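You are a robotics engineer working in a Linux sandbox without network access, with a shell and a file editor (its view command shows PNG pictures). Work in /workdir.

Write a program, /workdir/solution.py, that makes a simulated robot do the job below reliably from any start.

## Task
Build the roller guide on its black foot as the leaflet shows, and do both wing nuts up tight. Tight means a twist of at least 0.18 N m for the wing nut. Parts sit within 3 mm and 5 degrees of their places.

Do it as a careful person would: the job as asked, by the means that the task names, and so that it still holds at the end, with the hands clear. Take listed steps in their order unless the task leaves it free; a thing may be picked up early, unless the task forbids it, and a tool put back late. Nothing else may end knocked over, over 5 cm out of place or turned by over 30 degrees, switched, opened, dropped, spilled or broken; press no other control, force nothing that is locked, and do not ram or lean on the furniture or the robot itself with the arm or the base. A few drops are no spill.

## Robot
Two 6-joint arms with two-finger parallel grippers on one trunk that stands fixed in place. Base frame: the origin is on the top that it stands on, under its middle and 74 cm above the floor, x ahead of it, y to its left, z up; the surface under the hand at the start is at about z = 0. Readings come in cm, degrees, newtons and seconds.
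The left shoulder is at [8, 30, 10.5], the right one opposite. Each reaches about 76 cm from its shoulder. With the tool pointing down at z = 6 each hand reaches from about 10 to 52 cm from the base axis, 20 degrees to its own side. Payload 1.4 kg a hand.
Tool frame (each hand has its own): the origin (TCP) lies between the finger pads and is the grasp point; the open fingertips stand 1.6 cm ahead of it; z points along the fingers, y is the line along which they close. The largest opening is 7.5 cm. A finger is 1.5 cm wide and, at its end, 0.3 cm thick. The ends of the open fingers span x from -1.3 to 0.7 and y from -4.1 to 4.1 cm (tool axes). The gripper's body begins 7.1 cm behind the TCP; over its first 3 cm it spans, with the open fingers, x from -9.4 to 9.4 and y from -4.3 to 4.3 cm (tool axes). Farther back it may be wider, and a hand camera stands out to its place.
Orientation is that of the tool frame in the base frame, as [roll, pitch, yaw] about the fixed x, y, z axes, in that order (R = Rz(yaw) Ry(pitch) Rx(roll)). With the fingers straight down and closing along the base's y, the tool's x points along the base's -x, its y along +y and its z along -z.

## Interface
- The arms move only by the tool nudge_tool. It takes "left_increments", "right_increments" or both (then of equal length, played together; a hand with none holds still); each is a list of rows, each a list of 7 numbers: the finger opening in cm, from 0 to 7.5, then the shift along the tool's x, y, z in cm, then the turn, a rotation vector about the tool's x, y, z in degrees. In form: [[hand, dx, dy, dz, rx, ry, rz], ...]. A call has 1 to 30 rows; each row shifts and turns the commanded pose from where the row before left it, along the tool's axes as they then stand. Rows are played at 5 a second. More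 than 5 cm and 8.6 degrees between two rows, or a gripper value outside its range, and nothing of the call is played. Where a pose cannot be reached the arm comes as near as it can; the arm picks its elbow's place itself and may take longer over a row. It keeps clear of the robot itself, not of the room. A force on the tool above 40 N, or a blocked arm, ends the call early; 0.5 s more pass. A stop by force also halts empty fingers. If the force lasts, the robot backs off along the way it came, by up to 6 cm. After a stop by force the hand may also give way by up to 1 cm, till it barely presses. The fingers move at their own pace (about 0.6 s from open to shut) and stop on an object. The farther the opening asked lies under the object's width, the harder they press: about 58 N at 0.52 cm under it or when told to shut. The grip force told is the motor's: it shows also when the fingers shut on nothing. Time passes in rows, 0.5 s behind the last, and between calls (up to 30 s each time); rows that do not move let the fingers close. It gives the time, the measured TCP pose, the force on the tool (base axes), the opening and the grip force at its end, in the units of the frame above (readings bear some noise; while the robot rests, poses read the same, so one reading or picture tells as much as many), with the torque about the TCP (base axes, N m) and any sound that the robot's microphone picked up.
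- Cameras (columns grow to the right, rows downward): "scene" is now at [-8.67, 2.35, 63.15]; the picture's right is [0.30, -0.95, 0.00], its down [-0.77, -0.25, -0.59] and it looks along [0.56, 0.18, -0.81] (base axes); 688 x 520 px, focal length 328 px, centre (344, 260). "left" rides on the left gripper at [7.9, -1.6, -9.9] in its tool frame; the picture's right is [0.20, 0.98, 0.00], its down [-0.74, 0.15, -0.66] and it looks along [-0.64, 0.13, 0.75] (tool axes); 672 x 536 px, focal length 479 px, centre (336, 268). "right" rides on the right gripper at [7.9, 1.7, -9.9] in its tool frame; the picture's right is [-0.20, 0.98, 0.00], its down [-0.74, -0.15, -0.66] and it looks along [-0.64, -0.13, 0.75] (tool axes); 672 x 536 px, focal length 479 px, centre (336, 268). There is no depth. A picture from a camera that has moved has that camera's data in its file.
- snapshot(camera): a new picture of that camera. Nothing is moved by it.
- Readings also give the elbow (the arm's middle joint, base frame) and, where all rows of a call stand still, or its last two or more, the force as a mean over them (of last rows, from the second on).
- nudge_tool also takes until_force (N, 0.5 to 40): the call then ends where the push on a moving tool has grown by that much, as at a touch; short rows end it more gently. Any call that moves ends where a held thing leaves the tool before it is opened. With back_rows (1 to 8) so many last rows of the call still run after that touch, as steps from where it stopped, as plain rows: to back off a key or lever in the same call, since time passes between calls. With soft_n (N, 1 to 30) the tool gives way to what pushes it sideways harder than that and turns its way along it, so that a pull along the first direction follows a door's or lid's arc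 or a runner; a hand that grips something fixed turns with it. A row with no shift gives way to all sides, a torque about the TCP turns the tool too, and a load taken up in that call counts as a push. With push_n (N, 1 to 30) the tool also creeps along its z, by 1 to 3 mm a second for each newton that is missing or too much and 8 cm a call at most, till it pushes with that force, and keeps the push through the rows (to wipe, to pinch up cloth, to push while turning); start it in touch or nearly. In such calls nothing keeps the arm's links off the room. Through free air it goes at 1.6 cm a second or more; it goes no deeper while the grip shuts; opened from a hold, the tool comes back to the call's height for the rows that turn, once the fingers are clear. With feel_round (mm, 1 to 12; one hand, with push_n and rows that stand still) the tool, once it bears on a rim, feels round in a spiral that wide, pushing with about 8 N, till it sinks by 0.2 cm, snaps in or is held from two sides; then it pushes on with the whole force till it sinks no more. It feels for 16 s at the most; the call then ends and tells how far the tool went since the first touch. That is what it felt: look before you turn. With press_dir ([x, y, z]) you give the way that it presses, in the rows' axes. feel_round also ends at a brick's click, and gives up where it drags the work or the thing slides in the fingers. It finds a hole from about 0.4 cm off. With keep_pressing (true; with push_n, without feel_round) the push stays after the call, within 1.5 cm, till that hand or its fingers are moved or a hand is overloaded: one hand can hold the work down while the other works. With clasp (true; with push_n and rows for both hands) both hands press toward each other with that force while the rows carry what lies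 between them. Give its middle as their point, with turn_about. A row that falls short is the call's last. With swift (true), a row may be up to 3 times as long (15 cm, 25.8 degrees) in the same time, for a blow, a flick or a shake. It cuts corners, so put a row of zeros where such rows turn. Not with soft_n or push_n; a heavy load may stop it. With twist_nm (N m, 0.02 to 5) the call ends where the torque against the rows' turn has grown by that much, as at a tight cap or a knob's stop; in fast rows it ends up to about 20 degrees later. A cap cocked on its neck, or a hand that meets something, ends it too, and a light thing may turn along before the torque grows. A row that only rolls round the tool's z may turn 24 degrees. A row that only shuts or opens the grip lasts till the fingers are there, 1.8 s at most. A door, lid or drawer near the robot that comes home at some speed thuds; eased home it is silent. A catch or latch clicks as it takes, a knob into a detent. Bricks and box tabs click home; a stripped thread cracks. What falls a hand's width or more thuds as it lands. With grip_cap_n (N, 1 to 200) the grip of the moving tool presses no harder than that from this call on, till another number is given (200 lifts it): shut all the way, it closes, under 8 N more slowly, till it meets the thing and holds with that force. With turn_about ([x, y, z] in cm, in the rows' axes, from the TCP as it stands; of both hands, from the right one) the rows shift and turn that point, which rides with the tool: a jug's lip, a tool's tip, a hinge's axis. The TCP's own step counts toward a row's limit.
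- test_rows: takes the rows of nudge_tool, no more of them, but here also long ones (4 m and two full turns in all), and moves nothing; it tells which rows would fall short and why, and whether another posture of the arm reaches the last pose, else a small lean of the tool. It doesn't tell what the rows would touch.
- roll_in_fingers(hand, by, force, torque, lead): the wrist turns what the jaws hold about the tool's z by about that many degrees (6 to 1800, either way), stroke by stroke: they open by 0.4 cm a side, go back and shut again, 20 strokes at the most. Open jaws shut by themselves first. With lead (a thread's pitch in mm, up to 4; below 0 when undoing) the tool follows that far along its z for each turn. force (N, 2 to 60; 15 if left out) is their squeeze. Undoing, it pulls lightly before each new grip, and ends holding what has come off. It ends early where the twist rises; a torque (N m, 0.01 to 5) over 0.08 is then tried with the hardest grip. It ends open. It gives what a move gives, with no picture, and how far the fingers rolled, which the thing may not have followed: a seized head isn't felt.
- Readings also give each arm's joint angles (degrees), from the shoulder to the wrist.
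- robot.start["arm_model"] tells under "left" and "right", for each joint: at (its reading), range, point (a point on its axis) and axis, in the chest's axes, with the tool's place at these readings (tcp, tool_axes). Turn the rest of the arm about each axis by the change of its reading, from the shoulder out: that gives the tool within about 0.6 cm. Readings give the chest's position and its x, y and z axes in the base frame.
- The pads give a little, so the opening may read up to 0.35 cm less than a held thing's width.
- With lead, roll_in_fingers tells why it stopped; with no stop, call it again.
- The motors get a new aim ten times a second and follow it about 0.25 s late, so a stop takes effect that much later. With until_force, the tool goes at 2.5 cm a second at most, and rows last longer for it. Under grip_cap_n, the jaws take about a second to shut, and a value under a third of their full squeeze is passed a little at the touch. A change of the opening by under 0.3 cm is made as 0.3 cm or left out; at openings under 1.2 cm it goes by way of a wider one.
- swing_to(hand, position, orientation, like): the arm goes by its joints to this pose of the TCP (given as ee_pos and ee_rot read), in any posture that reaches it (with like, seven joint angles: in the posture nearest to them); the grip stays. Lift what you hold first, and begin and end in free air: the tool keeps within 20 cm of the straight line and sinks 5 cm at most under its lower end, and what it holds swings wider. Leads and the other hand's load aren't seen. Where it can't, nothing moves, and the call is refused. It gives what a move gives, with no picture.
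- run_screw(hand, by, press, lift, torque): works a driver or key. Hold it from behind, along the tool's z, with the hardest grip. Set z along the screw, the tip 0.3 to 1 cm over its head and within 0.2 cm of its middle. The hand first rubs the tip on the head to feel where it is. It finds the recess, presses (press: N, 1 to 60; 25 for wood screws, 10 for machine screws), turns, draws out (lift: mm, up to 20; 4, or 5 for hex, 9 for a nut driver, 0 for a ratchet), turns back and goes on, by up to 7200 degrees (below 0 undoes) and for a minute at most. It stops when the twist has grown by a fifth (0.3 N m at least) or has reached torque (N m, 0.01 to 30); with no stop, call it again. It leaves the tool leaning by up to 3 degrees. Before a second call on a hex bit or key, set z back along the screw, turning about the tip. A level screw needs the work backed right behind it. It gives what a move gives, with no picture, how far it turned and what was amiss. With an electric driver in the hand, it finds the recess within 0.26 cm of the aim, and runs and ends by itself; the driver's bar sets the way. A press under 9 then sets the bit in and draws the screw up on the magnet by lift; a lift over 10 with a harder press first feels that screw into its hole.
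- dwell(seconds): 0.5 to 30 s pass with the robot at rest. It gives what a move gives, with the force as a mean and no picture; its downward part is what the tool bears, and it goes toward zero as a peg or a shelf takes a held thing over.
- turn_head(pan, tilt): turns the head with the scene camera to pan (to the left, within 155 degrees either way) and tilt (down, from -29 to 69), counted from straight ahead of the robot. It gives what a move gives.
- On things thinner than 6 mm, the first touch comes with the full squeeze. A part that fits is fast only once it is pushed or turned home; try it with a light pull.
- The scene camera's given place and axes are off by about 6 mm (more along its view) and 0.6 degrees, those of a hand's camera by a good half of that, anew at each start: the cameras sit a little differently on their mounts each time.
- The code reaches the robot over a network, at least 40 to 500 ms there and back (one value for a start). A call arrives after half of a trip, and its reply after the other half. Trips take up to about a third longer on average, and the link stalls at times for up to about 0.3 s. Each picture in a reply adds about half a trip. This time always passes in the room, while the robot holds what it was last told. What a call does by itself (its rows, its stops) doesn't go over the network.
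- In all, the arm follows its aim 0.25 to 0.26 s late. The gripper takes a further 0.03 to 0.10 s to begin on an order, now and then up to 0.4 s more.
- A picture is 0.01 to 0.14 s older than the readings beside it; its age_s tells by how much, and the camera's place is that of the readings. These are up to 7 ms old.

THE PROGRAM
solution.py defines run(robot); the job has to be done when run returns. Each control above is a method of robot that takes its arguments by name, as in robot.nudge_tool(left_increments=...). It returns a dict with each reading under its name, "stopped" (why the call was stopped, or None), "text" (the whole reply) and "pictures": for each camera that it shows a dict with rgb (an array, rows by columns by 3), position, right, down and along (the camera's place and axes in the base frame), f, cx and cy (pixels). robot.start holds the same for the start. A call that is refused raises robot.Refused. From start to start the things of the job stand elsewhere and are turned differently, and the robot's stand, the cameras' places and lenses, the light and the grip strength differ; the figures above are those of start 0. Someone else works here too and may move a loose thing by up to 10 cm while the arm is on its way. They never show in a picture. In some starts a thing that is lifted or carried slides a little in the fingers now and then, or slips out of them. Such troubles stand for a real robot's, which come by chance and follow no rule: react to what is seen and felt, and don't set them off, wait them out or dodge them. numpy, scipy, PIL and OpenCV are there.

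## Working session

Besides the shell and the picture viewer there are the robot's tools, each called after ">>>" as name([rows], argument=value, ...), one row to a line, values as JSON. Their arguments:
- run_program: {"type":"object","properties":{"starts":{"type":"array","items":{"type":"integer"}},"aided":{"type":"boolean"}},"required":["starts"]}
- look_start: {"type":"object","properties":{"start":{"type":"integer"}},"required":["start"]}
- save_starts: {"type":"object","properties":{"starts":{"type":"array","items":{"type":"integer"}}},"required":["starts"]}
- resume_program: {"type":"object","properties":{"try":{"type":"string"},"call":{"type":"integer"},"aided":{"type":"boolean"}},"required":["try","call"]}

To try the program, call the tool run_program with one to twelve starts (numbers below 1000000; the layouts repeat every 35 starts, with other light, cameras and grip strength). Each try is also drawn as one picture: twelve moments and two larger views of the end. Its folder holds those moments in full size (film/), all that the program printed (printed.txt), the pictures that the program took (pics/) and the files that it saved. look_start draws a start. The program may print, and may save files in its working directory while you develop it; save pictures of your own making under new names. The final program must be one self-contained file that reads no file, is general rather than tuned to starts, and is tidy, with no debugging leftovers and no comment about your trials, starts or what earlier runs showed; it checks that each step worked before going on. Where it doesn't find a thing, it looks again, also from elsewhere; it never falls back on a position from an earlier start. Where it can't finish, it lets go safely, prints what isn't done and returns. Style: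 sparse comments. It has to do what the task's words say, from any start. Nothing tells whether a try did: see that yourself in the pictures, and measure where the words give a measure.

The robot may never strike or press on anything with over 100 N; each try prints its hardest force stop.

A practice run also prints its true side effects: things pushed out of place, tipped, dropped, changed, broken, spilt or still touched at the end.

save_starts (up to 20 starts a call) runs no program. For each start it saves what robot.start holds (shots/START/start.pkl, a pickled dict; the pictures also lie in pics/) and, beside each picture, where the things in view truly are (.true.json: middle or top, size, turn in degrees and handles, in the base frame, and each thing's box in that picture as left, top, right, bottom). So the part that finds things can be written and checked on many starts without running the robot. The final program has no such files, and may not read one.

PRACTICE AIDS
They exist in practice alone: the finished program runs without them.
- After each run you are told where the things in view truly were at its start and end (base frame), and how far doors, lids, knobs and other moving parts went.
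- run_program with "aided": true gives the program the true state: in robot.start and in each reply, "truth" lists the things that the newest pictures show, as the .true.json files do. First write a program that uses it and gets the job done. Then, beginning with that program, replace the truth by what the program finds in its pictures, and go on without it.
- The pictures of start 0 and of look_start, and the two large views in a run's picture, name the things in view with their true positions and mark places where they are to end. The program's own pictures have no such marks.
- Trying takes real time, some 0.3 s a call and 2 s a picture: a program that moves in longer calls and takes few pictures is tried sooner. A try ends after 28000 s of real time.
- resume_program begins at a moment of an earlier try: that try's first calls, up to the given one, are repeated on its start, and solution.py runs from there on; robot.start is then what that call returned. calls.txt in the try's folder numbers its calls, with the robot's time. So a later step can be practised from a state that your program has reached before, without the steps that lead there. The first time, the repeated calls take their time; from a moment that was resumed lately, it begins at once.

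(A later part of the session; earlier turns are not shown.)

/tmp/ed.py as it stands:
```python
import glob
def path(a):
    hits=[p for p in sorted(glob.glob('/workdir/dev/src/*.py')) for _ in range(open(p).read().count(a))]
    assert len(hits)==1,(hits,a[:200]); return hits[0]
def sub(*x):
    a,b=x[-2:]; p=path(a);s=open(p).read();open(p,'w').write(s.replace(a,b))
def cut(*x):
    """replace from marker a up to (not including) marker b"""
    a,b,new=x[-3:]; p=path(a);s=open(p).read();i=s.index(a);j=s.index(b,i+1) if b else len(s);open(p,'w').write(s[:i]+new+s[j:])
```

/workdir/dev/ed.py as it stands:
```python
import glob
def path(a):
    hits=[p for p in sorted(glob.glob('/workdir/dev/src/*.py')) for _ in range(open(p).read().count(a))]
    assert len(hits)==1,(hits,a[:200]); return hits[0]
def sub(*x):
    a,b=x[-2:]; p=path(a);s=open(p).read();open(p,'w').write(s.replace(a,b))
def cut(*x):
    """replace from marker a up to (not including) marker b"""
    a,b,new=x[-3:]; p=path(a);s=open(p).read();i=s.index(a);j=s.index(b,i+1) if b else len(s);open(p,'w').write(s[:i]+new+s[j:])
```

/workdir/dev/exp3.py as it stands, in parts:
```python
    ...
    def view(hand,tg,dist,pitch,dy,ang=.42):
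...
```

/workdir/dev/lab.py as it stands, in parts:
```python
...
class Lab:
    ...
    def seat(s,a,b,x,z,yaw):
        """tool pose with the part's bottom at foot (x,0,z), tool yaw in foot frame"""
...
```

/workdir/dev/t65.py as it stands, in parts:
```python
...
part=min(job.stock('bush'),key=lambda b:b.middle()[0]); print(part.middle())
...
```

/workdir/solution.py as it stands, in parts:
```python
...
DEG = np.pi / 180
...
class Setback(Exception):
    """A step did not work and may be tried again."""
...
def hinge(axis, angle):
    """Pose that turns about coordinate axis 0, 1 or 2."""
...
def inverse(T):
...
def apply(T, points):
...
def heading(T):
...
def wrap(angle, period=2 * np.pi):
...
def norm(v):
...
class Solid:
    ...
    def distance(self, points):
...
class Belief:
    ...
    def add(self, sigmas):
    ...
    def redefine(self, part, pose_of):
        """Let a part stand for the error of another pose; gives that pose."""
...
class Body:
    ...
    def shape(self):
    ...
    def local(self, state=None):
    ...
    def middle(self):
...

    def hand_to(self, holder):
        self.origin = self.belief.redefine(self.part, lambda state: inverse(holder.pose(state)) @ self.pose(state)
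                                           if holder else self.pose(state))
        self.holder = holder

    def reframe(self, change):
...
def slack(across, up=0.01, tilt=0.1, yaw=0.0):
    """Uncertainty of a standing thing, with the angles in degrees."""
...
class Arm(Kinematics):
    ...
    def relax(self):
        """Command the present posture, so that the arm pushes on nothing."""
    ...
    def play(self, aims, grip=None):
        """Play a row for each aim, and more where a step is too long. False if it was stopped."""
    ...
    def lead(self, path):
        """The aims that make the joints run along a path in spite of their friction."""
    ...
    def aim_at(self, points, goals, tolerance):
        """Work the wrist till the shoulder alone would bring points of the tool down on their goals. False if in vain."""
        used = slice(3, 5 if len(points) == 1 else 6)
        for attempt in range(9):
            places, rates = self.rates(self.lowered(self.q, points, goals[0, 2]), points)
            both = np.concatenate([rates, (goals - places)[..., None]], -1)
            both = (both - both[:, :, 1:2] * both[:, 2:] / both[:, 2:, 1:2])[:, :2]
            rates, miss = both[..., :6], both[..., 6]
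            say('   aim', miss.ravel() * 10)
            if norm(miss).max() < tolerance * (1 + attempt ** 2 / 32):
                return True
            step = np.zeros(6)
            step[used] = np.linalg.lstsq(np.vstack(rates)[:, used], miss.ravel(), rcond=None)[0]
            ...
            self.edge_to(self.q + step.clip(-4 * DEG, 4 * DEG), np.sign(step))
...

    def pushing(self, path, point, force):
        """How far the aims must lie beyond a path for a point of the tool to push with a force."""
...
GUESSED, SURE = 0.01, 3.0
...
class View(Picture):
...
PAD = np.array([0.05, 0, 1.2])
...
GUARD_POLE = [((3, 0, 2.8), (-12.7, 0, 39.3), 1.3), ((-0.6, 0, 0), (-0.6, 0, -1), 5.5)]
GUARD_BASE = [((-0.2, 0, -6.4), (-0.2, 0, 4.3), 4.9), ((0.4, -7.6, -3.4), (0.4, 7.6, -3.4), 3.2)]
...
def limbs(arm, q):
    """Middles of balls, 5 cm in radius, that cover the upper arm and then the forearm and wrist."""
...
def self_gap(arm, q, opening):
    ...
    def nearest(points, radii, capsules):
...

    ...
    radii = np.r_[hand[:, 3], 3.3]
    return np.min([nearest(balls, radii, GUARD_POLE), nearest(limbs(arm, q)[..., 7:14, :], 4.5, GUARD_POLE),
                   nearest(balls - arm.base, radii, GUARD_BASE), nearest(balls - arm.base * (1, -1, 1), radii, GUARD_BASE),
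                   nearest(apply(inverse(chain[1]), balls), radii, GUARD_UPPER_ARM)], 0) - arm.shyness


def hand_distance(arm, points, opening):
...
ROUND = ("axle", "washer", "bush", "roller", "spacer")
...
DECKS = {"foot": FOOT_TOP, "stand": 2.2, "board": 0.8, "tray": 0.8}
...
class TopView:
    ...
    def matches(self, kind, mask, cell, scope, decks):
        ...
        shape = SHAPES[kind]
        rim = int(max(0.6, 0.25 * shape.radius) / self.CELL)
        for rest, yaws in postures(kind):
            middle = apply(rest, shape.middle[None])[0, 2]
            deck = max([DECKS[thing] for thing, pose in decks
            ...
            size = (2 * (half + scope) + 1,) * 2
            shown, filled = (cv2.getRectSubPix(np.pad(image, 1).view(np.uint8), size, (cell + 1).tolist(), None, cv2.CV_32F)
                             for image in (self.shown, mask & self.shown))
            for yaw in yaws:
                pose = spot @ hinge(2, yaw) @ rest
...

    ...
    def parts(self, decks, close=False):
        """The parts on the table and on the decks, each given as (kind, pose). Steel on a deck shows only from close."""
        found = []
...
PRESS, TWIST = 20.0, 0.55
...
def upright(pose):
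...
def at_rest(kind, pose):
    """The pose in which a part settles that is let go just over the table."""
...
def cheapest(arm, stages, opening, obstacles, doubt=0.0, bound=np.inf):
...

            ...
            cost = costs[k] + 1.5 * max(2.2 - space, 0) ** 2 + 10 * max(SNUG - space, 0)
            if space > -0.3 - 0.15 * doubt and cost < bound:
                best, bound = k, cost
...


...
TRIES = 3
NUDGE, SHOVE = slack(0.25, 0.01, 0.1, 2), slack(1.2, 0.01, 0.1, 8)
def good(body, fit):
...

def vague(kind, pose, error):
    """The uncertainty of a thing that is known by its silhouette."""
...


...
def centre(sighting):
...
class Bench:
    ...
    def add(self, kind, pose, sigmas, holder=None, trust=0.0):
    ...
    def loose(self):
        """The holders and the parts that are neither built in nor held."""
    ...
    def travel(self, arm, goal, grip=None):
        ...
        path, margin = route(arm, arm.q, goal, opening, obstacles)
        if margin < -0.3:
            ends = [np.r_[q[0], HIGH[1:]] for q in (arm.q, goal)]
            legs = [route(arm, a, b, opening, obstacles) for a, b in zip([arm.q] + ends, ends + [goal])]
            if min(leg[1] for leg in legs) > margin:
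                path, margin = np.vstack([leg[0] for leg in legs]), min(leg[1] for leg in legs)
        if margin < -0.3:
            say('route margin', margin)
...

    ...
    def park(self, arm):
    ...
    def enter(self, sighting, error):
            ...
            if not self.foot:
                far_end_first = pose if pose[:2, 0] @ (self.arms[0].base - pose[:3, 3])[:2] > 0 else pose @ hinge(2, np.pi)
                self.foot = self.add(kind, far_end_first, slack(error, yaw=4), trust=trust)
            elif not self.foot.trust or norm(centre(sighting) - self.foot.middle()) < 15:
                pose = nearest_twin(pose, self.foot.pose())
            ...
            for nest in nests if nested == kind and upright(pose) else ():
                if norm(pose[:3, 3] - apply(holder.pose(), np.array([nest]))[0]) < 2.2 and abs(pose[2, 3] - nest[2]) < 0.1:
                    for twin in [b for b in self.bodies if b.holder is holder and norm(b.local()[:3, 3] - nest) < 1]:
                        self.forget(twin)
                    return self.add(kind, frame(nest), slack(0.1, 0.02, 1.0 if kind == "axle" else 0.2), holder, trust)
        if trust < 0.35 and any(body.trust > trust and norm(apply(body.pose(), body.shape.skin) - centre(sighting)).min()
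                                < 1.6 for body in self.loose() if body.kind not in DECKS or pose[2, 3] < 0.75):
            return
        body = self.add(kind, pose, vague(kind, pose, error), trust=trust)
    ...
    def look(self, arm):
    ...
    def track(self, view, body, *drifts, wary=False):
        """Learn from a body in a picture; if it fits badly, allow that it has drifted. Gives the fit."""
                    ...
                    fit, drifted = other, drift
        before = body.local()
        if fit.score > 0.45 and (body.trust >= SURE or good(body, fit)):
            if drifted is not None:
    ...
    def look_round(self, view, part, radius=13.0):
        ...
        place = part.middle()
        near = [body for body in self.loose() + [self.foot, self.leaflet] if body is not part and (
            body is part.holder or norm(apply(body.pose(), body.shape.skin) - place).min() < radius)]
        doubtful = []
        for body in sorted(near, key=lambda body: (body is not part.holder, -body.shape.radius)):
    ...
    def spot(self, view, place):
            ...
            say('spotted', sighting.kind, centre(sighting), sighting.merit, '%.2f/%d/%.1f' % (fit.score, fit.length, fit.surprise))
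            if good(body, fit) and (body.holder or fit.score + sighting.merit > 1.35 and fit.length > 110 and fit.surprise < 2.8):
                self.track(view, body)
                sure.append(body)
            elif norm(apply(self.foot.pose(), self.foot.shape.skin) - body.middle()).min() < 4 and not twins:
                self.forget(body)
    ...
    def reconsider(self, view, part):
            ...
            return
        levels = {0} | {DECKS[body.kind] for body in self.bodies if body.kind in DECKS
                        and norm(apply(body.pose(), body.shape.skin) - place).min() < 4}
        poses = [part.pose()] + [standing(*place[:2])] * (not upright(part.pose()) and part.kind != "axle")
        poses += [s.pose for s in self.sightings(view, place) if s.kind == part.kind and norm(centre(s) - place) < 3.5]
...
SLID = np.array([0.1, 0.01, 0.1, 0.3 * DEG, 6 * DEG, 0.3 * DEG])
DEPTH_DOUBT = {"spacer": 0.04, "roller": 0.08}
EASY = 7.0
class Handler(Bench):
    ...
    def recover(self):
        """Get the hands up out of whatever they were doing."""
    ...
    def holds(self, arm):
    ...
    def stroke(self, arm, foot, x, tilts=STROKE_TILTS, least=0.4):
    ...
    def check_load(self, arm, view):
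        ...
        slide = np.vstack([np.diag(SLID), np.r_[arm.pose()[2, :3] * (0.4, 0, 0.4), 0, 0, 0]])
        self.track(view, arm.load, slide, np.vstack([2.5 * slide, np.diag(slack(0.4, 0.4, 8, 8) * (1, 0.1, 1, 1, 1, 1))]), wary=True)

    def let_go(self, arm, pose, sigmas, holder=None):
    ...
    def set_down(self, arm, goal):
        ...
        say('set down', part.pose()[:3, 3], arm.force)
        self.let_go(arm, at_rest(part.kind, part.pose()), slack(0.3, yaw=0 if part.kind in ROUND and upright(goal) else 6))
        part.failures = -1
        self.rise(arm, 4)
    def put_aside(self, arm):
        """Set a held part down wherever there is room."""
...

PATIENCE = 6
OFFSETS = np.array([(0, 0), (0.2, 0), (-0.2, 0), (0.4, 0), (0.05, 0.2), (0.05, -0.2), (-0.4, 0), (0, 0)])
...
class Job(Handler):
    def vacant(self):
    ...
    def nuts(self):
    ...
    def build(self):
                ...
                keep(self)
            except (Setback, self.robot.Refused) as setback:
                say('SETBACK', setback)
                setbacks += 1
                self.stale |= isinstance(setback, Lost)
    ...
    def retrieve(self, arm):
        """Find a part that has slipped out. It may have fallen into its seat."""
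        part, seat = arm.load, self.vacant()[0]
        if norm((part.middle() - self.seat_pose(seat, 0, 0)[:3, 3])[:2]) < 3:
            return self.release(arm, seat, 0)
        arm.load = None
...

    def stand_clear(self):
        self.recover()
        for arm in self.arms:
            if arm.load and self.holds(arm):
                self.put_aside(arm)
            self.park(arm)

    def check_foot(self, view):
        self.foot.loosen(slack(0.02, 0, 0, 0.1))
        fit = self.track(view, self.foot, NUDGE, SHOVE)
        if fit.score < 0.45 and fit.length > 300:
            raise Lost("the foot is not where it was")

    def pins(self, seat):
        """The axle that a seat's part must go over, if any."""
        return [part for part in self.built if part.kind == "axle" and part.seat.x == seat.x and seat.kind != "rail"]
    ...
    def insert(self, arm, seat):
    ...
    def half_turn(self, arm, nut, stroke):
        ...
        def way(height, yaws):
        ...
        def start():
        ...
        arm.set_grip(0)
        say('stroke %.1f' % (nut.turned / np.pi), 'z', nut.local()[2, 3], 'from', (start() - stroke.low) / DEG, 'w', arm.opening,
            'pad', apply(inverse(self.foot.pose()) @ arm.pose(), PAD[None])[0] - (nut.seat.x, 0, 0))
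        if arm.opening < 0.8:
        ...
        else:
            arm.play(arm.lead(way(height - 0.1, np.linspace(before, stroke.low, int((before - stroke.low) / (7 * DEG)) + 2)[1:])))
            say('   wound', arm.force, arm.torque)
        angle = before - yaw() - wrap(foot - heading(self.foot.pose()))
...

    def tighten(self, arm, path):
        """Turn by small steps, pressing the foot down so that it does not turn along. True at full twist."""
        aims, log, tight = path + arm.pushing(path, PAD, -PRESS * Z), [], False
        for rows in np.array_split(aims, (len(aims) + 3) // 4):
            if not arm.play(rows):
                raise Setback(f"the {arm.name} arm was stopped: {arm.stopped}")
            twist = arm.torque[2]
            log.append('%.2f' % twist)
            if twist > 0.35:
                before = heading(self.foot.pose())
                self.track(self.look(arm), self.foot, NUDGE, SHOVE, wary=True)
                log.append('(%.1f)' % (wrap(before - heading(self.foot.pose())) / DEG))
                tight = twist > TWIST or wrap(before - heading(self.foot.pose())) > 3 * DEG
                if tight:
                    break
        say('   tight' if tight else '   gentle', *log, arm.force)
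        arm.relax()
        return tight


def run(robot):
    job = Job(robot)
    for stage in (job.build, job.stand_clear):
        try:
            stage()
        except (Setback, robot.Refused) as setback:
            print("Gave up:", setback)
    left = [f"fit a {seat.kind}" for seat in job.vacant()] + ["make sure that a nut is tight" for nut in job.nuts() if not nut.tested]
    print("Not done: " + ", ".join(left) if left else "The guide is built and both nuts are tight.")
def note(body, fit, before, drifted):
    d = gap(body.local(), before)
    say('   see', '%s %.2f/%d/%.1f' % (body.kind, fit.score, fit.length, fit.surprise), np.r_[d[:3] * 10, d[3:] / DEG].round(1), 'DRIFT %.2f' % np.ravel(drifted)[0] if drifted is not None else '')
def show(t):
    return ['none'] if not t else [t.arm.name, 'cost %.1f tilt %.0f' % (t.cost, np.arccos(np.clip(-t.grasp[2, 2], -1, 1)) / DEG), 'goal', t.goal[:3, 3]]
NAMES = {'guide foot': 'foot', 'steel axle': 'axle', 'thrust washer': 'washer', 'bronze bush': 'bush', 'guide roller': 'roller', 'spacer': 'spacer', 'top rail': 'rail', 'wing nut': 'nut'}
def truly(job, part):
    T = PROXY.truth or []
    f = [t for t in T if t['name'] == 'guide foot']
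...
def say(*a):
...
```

```bash
cd /workdir; cat > /tmp/e1.py <<'EOF'
import sys, re, glob
sys.path.insert(0,'/workdir/dev')
from ed import *
# ---- long lines and wording
sub('''        """Work the wrist till the shoulder alone would bring points of the tool down on their goals. False if in vain."""''',
    '''        """Work the wrist till the shoulder alone would set points of the tool on their goals. False if in vain."""''')
sub('''    return np.min([nearest(balls, radii, GUARD_POLE), nearest(limbs(arm, q)[..., 7:14, :], 4.5, GUARD_POLE),
                   nearest(balls - arm.base, radii, GUARD_BASE), nearest(balls - arm.base * (1, -1, 1), radii, GUARD_BASE),
''','''    return np.min([nearest(balls, radii, GUARD_POLE),
                   nearest(limbs(arm, q)[..., 7:14, :], 4.5, GUARD_POLE),
                   nearest(balls - arm.base, radii, GUARD_BASE),
                   nearest(balls - arm.base * (1, -1, 1), radii, GUARD_BASE),
''')
sub('''            shown, filled = (cv2.getRectSubPix(np.pad(image, 1).view(np.uint8), size, (cell + 1).tolist(), None, cv2.CV_32F)
                             for image in (self.shown, mask & self.shown))
''','''            shown, filled = (cv2.getRectSubPix(image, size, (cell + 1).tolist(), None, cv2.CV_32F) for image in images)
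''')
sub('''        rim = int(max(0.6, 0.25 * shape.radius) / self.CELL)
''','''        rim = int(max(0.6, 0.25 * shape.radius) / self.CELL)
        images = [np.pad(image, 1).view(np.uint8) for image in (self.shown, mask & self.shown)]
''')
sub('''        """The parts on the table and on the decks, each given as (kind, pose). Steel on a deck shows only from close."""''',
    '''        """The parts on the table and on the decks, given as (kind, pose). Steel on a deck shows only from close."""''')
sub('''                far_end_first = pose if pose[:2, 0] @ (self.arms[0].base - pose[:3, 3])[:2] > 0 else pose @ hinge(2, np.pi)
                self.foot = self.add(kind, far_end_first, slack(error, yaw=4), trust=trust)
''','''                if pose[:2, 0] @ (self.arms[0].base - pose[:3, 3])[:2] < 0:
                    pose = pose @ hinge(2, np.pi)  # so that the far seats are filled first
                self.foot = self.add(kind, pose, slack(error, yaw=4), trust=trust)
''')
sub('''            elif not self.foot.trust or norm(centre(sighting) - self.foot.middle()) < 15:''',
    '''            elif norm(centre(sighting) - self.foot.middle()) < 15 or trust > 0.6:''')
sub('''                if norm(pose[:3, 3] - apply(holder.pose(), np.array([nest]))[0]) < 2.2 and abs(pose[2, 3] - nest[2]) < 0.1:
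''','''                off = pose[:3, 3] - apply(holder.pose(), np.array([nest]))[0]
                if norm(off) < 2.2 and abs(pose[2, 3] - nest[2]) < 0.1:
''')
sub('''        if trust < 0.35 and any(body.trust > trust and norm(apply(body.pose(), body.shape.skin) - centre(sighting)).min()
                                < 1.6 for body in self.loose() if body.kind not in DECKS or pose[2, 3] < 0.75):
''','''        if trust < 0.35 and any(body.trust > trust and body.distance(centre(sighting)) < 1.6
                                for body in self.loose() if body.kind not in DECKS or pose[2, 3] < 0.75):
''')
sub('''    def hand_to(self, holder):
        self.origin = self.belief.redefine(self.part, lambda state: inverse(holder.pose(state)) @ self.pose(state)
                                           if holder else self.pose(state))
        self.holder = holder
''','''    def distance(self, point):
        return norm(apply(self.pose(), self.shape.skin) - point).min()
''')
sub('''        near = [body for body in self.loose() + [self.foot, self.leaflet] if body is not part and (
            body is part.holder or norm(apply(body.pose(), body.shape.skin) - place).min() < radius)]
''','''        near = [body for body in self.loose() + [self.foot, self.leaflet]
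                if body is not part and (body is part.holder or body.distance(place) < radius)]
''')
sub('''            if good(body, fit) and (body.holder or fit.score + sighting.merit > 1.35 and fit.length > 110 and fit.surprise < 2.8):
''','''            plain = fit.score + sighting.merit > 1.35 and fit.length > 110 and fit.surprise < 2.8
            if good(body, fit) and (body.holder or plain):
''')
sub('''            elif norm(apply(self.foot.pose(), self.foot.shape.skin) - body.middle()).min() < 4 and not twins:''',
    '''            elif self.foot.distance(body.middle()) < 4 and not twins:''')
sub('''        levels = {0} | {DECKS[body.kind] for body in self.bodies if body.kind in DECKS
                        and norm(apply(body.pose(), body.shape.skin) - place).min() < 4}
''','''        levels = {0} | {DECKS[body.kind] for body in self.bodies if body.kind in DECKS and body.distance(place) < 4}
''')
sub('''        self.track(view, arm.load, slide, np.vstack([2.5 * slide, np.diag(slack(0.4, 0.4, 8, 8) * (1, 0.1, 1, 1, 1, 1))]), wary=True)
''','''        self.track(view, arm.load, slide, np.vstack([2.5 * slide, np.diag(KNOCKED)]), wary=True)
''')
sub('''DEPTH_DOUBT = {''','''KNOCKED = np.array([0.4, 0.04, 0.4, 8 * DEG, 8 * DEG, 8 * DEG])
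DEPTH_DOUBT = {''')
sub('''        self.let_go(arm, at_rest(part.kind, part.pose()), slack(0.3, yaw=0 if part.kind in ROUND and upright(goal) else 6))
''','''        yaw = 0 if part.kind in ROUND and upright(goal) else 6
        self.let_go(arm, at_rest(part.kind, part.pose()), slack(0.3, yaw=yaw))
''')
sub('''        say('stroke %.1f' % (nut.turned / np.pi), 'z', nut.local()[2, 3], 'from', (start() - stroke.low) / DEG, 'w', arm.opening,
            'pad',''','''        say('stroke %.1f' % (nut.turned / np.pi), 'z', nut.local()[2, 3], 'from', (start() - stroke.low) / DEG, 'w', arm.opening, 'pad',''')
sub('''            arm.play(arm.lead(way(height - 0.1, np.linspace(before, stroke.low, int((before - stroke.low) / (7 * DEG)) + 2)[1:])))
''','''            yaws = np.linspace(before, stroke.low, int((before - stroke.low) / (7 * DEG)) + 2)[1:]
            arm.play(arm.lead(way(height - 0.1, yaws)))
''')
sub('''        if margin < -0.3:
            say('route margin', margin)
''','''        margin < -0.3 and say('route margin', margin)  #D
''')
sub('''                path, margin = np.vstack([leg[0] for leg in legs]), min(leg[1] for leg in legs)
''','''                path = np.vstack([leg[0] for leg in legs])
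                margin = min(leg[1] for leg in legs)  #D
''')
sub('''        before = body.local()
''','''        before = body.local()  #D
''')
cut('''    def tighten(self, arm, path):''', None, '''    def tighten(self, arm, path):
        """Turn by small steps, pressing the foot down. True at full twist, or if the foot turns along all the same."""
        aims, tight = path + arm.pushing(path, PAD, -PRESS * Z), False
        log = []  #D
        for rows in np.array_split(aims, (len(aims) + 3) // 4):
            if not arm.play(rows):
                raise Setback(f"the {arm.name} arm was stopped: {arm.stopped}")
            twist = arm.torque[2]
            log.append('%.2f' % twist)  #D
            if twist > 0.35:
                before = heading(self.foot.pose())
                fit = self.track(self.look(arm), self.foot, NUDGE, SHOVE, wary=True)
                log.append('(%.1f)' % (wrap(before - heading(self.foot.pose())) / DEG))  #D
                tight = twist > TWIST or missing(fit) or wrap(before - heading(self.foot.pose())) > 3 * DEG
                if tight:
                    print(f"A nut holds against {twist:.2f} N m.")
                    break
        say('   tight' if tight else '   gentle', *log, arm.force)
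        arm.relax()
        return tight

    def left_to_do(self):
        return ([f"fit the {seat.kind} at {seat.x:+} cm along the foot" for seat in self.vacant()]
                + [f"tighten the nut at {nut.seat.x:+} cm along the foot" for nut in self.nuts() if not nut.tested])


def run(robot):
    job = Job(robot)
    for stage in (job.build, job.stand_clear):
        try:
            stage()
        except Exception as trouble:
            import traceback; isinstance(trouble, Setback) or say(traceback.format_exc())  #D
            print("Giving up:", trouble)
    left = job.left_to_do()
    print("Not done: " + "; ".join(left) if left else "The guide is built and both nuts are tight.")
''')
sub('''        fit = self.track(view, self.foot, NUDGE, SHOVE)
        if fit.score < 0.45 and fit.length > 300:
''','''        if missing(self.track(view, self.foot, NUDGE, SHOVE)):
''')
sub('''def vague(kind, pose, error):''','''def missing(fit):
    """Whether a large thing is not there, though its place is in plain view."""
    return fit.score < 0.45 and fit.length > 300


def vague(kind, pose, error):''')
sub('PATIENCE = 6','PATIENCE = 10')
sub('space > -0.3 - 0.15 * doubt and','space > max(-0.3 - 0.15 * doubt, -0.85) and')
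sub('''            except (Setback, self.robot.Refused) as setback:
                say('SETBACK', setback)
''','''            except (Setback, self.robot.Refused, ValueError) as setback:
                say('SETBACK', setback)
                import traceback; isinstance(setback, ValueError) and say(traceback.format_exc())  #D
                print("Setback:", setback)
''')
sub('''    def stand_clear(self):
        self.recover()
        for arm in self.arms:
            if arm.load and self.holds(arm):
                self.put_aside(arm)
            self.park(arm)
''','''    def stand_clear(self):
        """Set down what is held and take the arms away."""
        for attempt in range(TRIES):
            try:
                self.recover()
                for arm in self.arms:
                    if arm.load and self.holds(arm):
                        self.put_aside(arm)
                    arm.load = None
                    self.park(arm)
                return
            except (Setback, self.robot.Refused):
                if attempt == TRIES - 1:
                    raise
''')
sub('''        part, seat = arm.load, self.vacant()[0]
''','''        part, seat = arm.load, self.vacant()[0]
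        print(f"The {part.kind} has slipped out.")
''')
for p in sorted(glob.glob('/workdir/dev/src/*.py')):
    out=[]
    for l in open(p).read().split('\n'):
        if re.match(r'\s+(say|note|truly|keep)\(', l) and not l.endswith('#D'): l+='  #D'
        out.append(l)
    open(p,'w').write('\n'.join(out).rstrip('\n')+'\n\n\n')
EOF
python /tmp/e1.py && grep -n "hand_to" dev/src/*.py; cat > dev/final.sh <<'EOF'
#!/bin/bash
# final.sh: the tidy solution.py, without the lines marked #D
cd /workdir; cat dev/src/*.py | grep -v '#D$' | sed -e :a -e '/^\n*$/{$d;N;ba' -e '}' > solution.py; python -m py_compile solution.py
EOF
chmod +x dev/final.sh; dev/final.sh; wc solution.py; awk 'length > 120 {print FNR": "length}' solution.py; tail -c 300 solution.py | cat -A | tail -3
cat > /tmp/unused.py <<'EOF'
import ast,re,builtins,symtable
s=open('/workdir/solution.py').read(); t=ast.parse(s)
names=[n.name for n in ast.walk(t) if isinstance(n,(ast.FunctionDef,ast.ClassDef))]
names+=[n.id for top in t.body if isinstance(top,ast.Assign) for x in top.targets for n in ast.walk(x) if isinstance(n,ast.Name)]
names+=[n.attr for n in ast.walk(t) if isinstance(n,ast.Attribute) and isinstance(n.ctx,ast.Store)]
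loads={n.id for n in ast.walk(t) if isinstance(n,ast.Name) and isinstance(n.ctx,ast.Load)}|{n.attr for n in ast.walk(t) if isinstance(n,ast.Attribute) and isinstance(n.ctx,ast.Load)}
print('unused', sorted(set(names)-loads))
top=symtable.symtable(s,'s','exec'); g={x.get_name() for x in top.get_symbols() if x.is_assigned() or x.is_imported() or x.is_namespace()}|set(dir(builtins))
def walk(tb):
    for x in tb.get_symbols():
        if x.is_global() and x.get_name() not in g: print('undefined',tb.get_name(),x.get_name())
    for c in tb.get_children(): walk(c)
walk(top)
for f in ast.walk(t):
    if isinstance(f,ast.FunctionDef):
        st={n.id for n in ast.walk(f) if isinstance(n,ast.Name) and isinstance(n.ctx,ast.Store)}|{a.arg for a in f.args.args}
        ld={n.id for n in ast.walk(f) if isinstance(n,ast.Name) and isinstance(n.ctx,ast.Load)}
        if st-ld-{'_','self'}: print('local',f.name,st-ld-{'_','self'})
EOF
cp /tmp/unused.py dev/; python dev/unused.py
```

```text
  2431  14550 120443 solution.py
            print("Giving up:", trouble)$
    left = job.left_to_do()$
    print("Not done: " + "; ".join(left) if left else "The guide is built and both nuts are tight.")$
unused ['run']
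```

```bash
cd /workdir; python - <<'EOF'
import sys
sys.path.insert(0,'/workdir/dev')
from ed import *
sub('''            elif norm(centre(sighting) - self.foot.middle()) < 15 or trust > 0.6:''','''            elif self.foot.trust < SURE or norm(centre(sighting) - self.foot.middle()) < 15:''')
EOF
dev/final.sh; grep -n -B3 "^# -----" solution.py | head -60; grep -n "#" solution.py | grep -v "# ---" ; sed -n 1,30p dev/dry.py
```

```text
24-    """A thing is not where it was thought to be."""
25-
26-
27:# ---------------------------------------------------------------- poses
--
119-    return v / np.maximum(norm(v), 1e-9)[..., None]
120-
121-
122:# ---------------------------------------------------------------- shapes
--
277-FINGERS = {side: finger(side, 0) for side in (-1, 1)}
278-
279-
280:# ---------------------------------------------------------------- estimation
--
388-    return np.array([across, across, up, tilt * DEG, tilt * DEG, yaw * DEG])
389-
390-
391:# ---------------------------------------------------------------- pictures
--
598-        self.score = outline.agreement() if outline.length >= 30 else 0.0
599-
600-
601:# ---------------------------------------------------------------- arms
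--
847-        self.play(q + FRICTION_LAG * np.eye(6)[1] + self.pushing(q[None], point, forces))
848-
849-
850:# ---------------------------------------------------------------- seeing
--
924-        return [pose for _, pose in sorted(found, key=lambda entry: -entry[0])[:4]]
925-
926-
927:# ---------------------------------------------------------------- room to move
--
1050-    return best, best_margin
1051-
1052-
1053:# ---------------------------------------------------------------- finding things
--
1270-        return found + self.spot(["spacer", "nut", "axle"], self.grey, self.grey, (1.1, 25), 0.45, decks)
1271-
1272-
1273:# ---------------------------------------------------------------- choosing grasps
--
1436-    return best
1437-
1438-
1439:# ---------------------------------------------------------------- the bench
--
1789-            self.calibrated.remove(arm)
1790-
1791-
1792:# ---------------------------------------------------------------- moving parts about
--
2061-        raise Setback(f"no room to set the {part.kind} down")
2062-
2063-
2064:# ---------------------------------------------------------------- the job
581:            # A seventh unknown lets the whole outline swell, as blur and glare make it do.
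606:STIFFNESS = np.array([8000, 8000, 8000, 1000, 1000, 1000])  # N cm for each radian
771:            # The robot takes two decimals; what is rounded off goes into the next row.
940:# The robot keeps balls on the hand (x, y, z, radius) off capsules on itself (two ends, radius).
1275:# A seat's heights: the top of its pin, the narrow mouth, where the part is let go and where it rests.
1284:# For each part: how high on it the pads lie, how much higher for a leaning hand, and its width there.
1287:# How much wider than a part the fingers open, and what that costs.
1614:                    pose = pose @ hinge(2, np.pi)  # so that the far seats are filled first
2230:            # A part that seems to stop too high is farther out than it seems.
2269:            # From one side, an axle that stands beside its socket can look like one that stands in it.
"""dry run: ideal perception, kinematic robot with friction play"""
import sys; sys.path.insert(0,'dev')
import lib
from t18 import *
import types, traceback
OUT=[]
def _say(*a): OUT.append(' '.join('%.2f'%x if isinstance(x,float) else str(x) for x in a))
lib.say=_say; lib.truly=lambda *a:None
class Fake:
    class Refused(Exception):pass
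    def __init__(s,st):
        s.start=st; s.k={h:Kinematics(st,h,Belief()) for h in('left','right')}
        s.C={h:k.read_pose(st) for h,k in s.k.items()}; s.q={h:k.joints(s.C[h]) for h,k in s.k.items()}
        s.w={'left':7.5,'right':7.5}; s.t=0; s.n=0; s.pics=0; s.target=0; s.twist=0
    def reply(s,short=False):
        s.n+=1; r={'stopped':None}
        if short: r['hand out of reach']=1
        for h,k in s.k.items():
            T=k.nominal(s.q[h]); r.update({h+'_ee_pos':T[:3,3],h+'_ee_rot':Rotation.from_matrix(T[:3,:3]).as_euler('xyz',degrees=True),h+'_width':s.w[h],h+'_contact_force':[0,0,0],h+'_wrist_torque':[0,0,s.twist],h+'_joint angles':[0]*7})
        return r
    def swing_to(s,hand,position,orientation,like):
        s.C[hand]=frame(position,Rotation.from_euler('xyz',orientation,degrees=True).as_matrix()); s.q[hand]=s.k[hand].joints(s.C[hand]); s.t+=1; return s.reply()
    def nudge_tool(s,**kw):
        short=False
        for h,k in s.k.items():
            for r in kw.get(h+'_increments',[]):
                assert norm(np.array(r[1:4]))<=5 and norm(np.array(r[4:]))<=8.6 and 0<=r[0]<=7.5,r
                s.C[h]=s.C[h]@small(np.array(r[1:])*np.repeat([1,DEG],3)); a=k.joints(s.C[h]); s.t+=.2
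                over=np.maximum(a-k.high,k.low-a)
                if over.max()>3*DEG or norm(gap(k.nominal(a),s.C[h])[:3])>1: short=True; _say('SHORT',(over/DEG).round(),norm(gap(k.nominal(a),s.C[h])[:3]))
```

```bash
cd /workdir; cp -r dev/src dev/src_v10; cp solution.py dev/final_v10.py
export OMP_NUM_THREADS=1; timeout 400 python dev/dry.py 3 2>&1 | tail -5 | cut -c1-250
```

```text
A nut holds against 0.60 N m.
A nut holds against 0.60 N m.
A nut holds against 0.60 N m.
A nut holds against 0.60 N m.
3 | done | 25s sim 1193 calls 469 pics 168 asks 0 relays 0 | slide [15.4  9. ] [19.435 10.311] 0.00 left cost 0.3 tilt 0 
```

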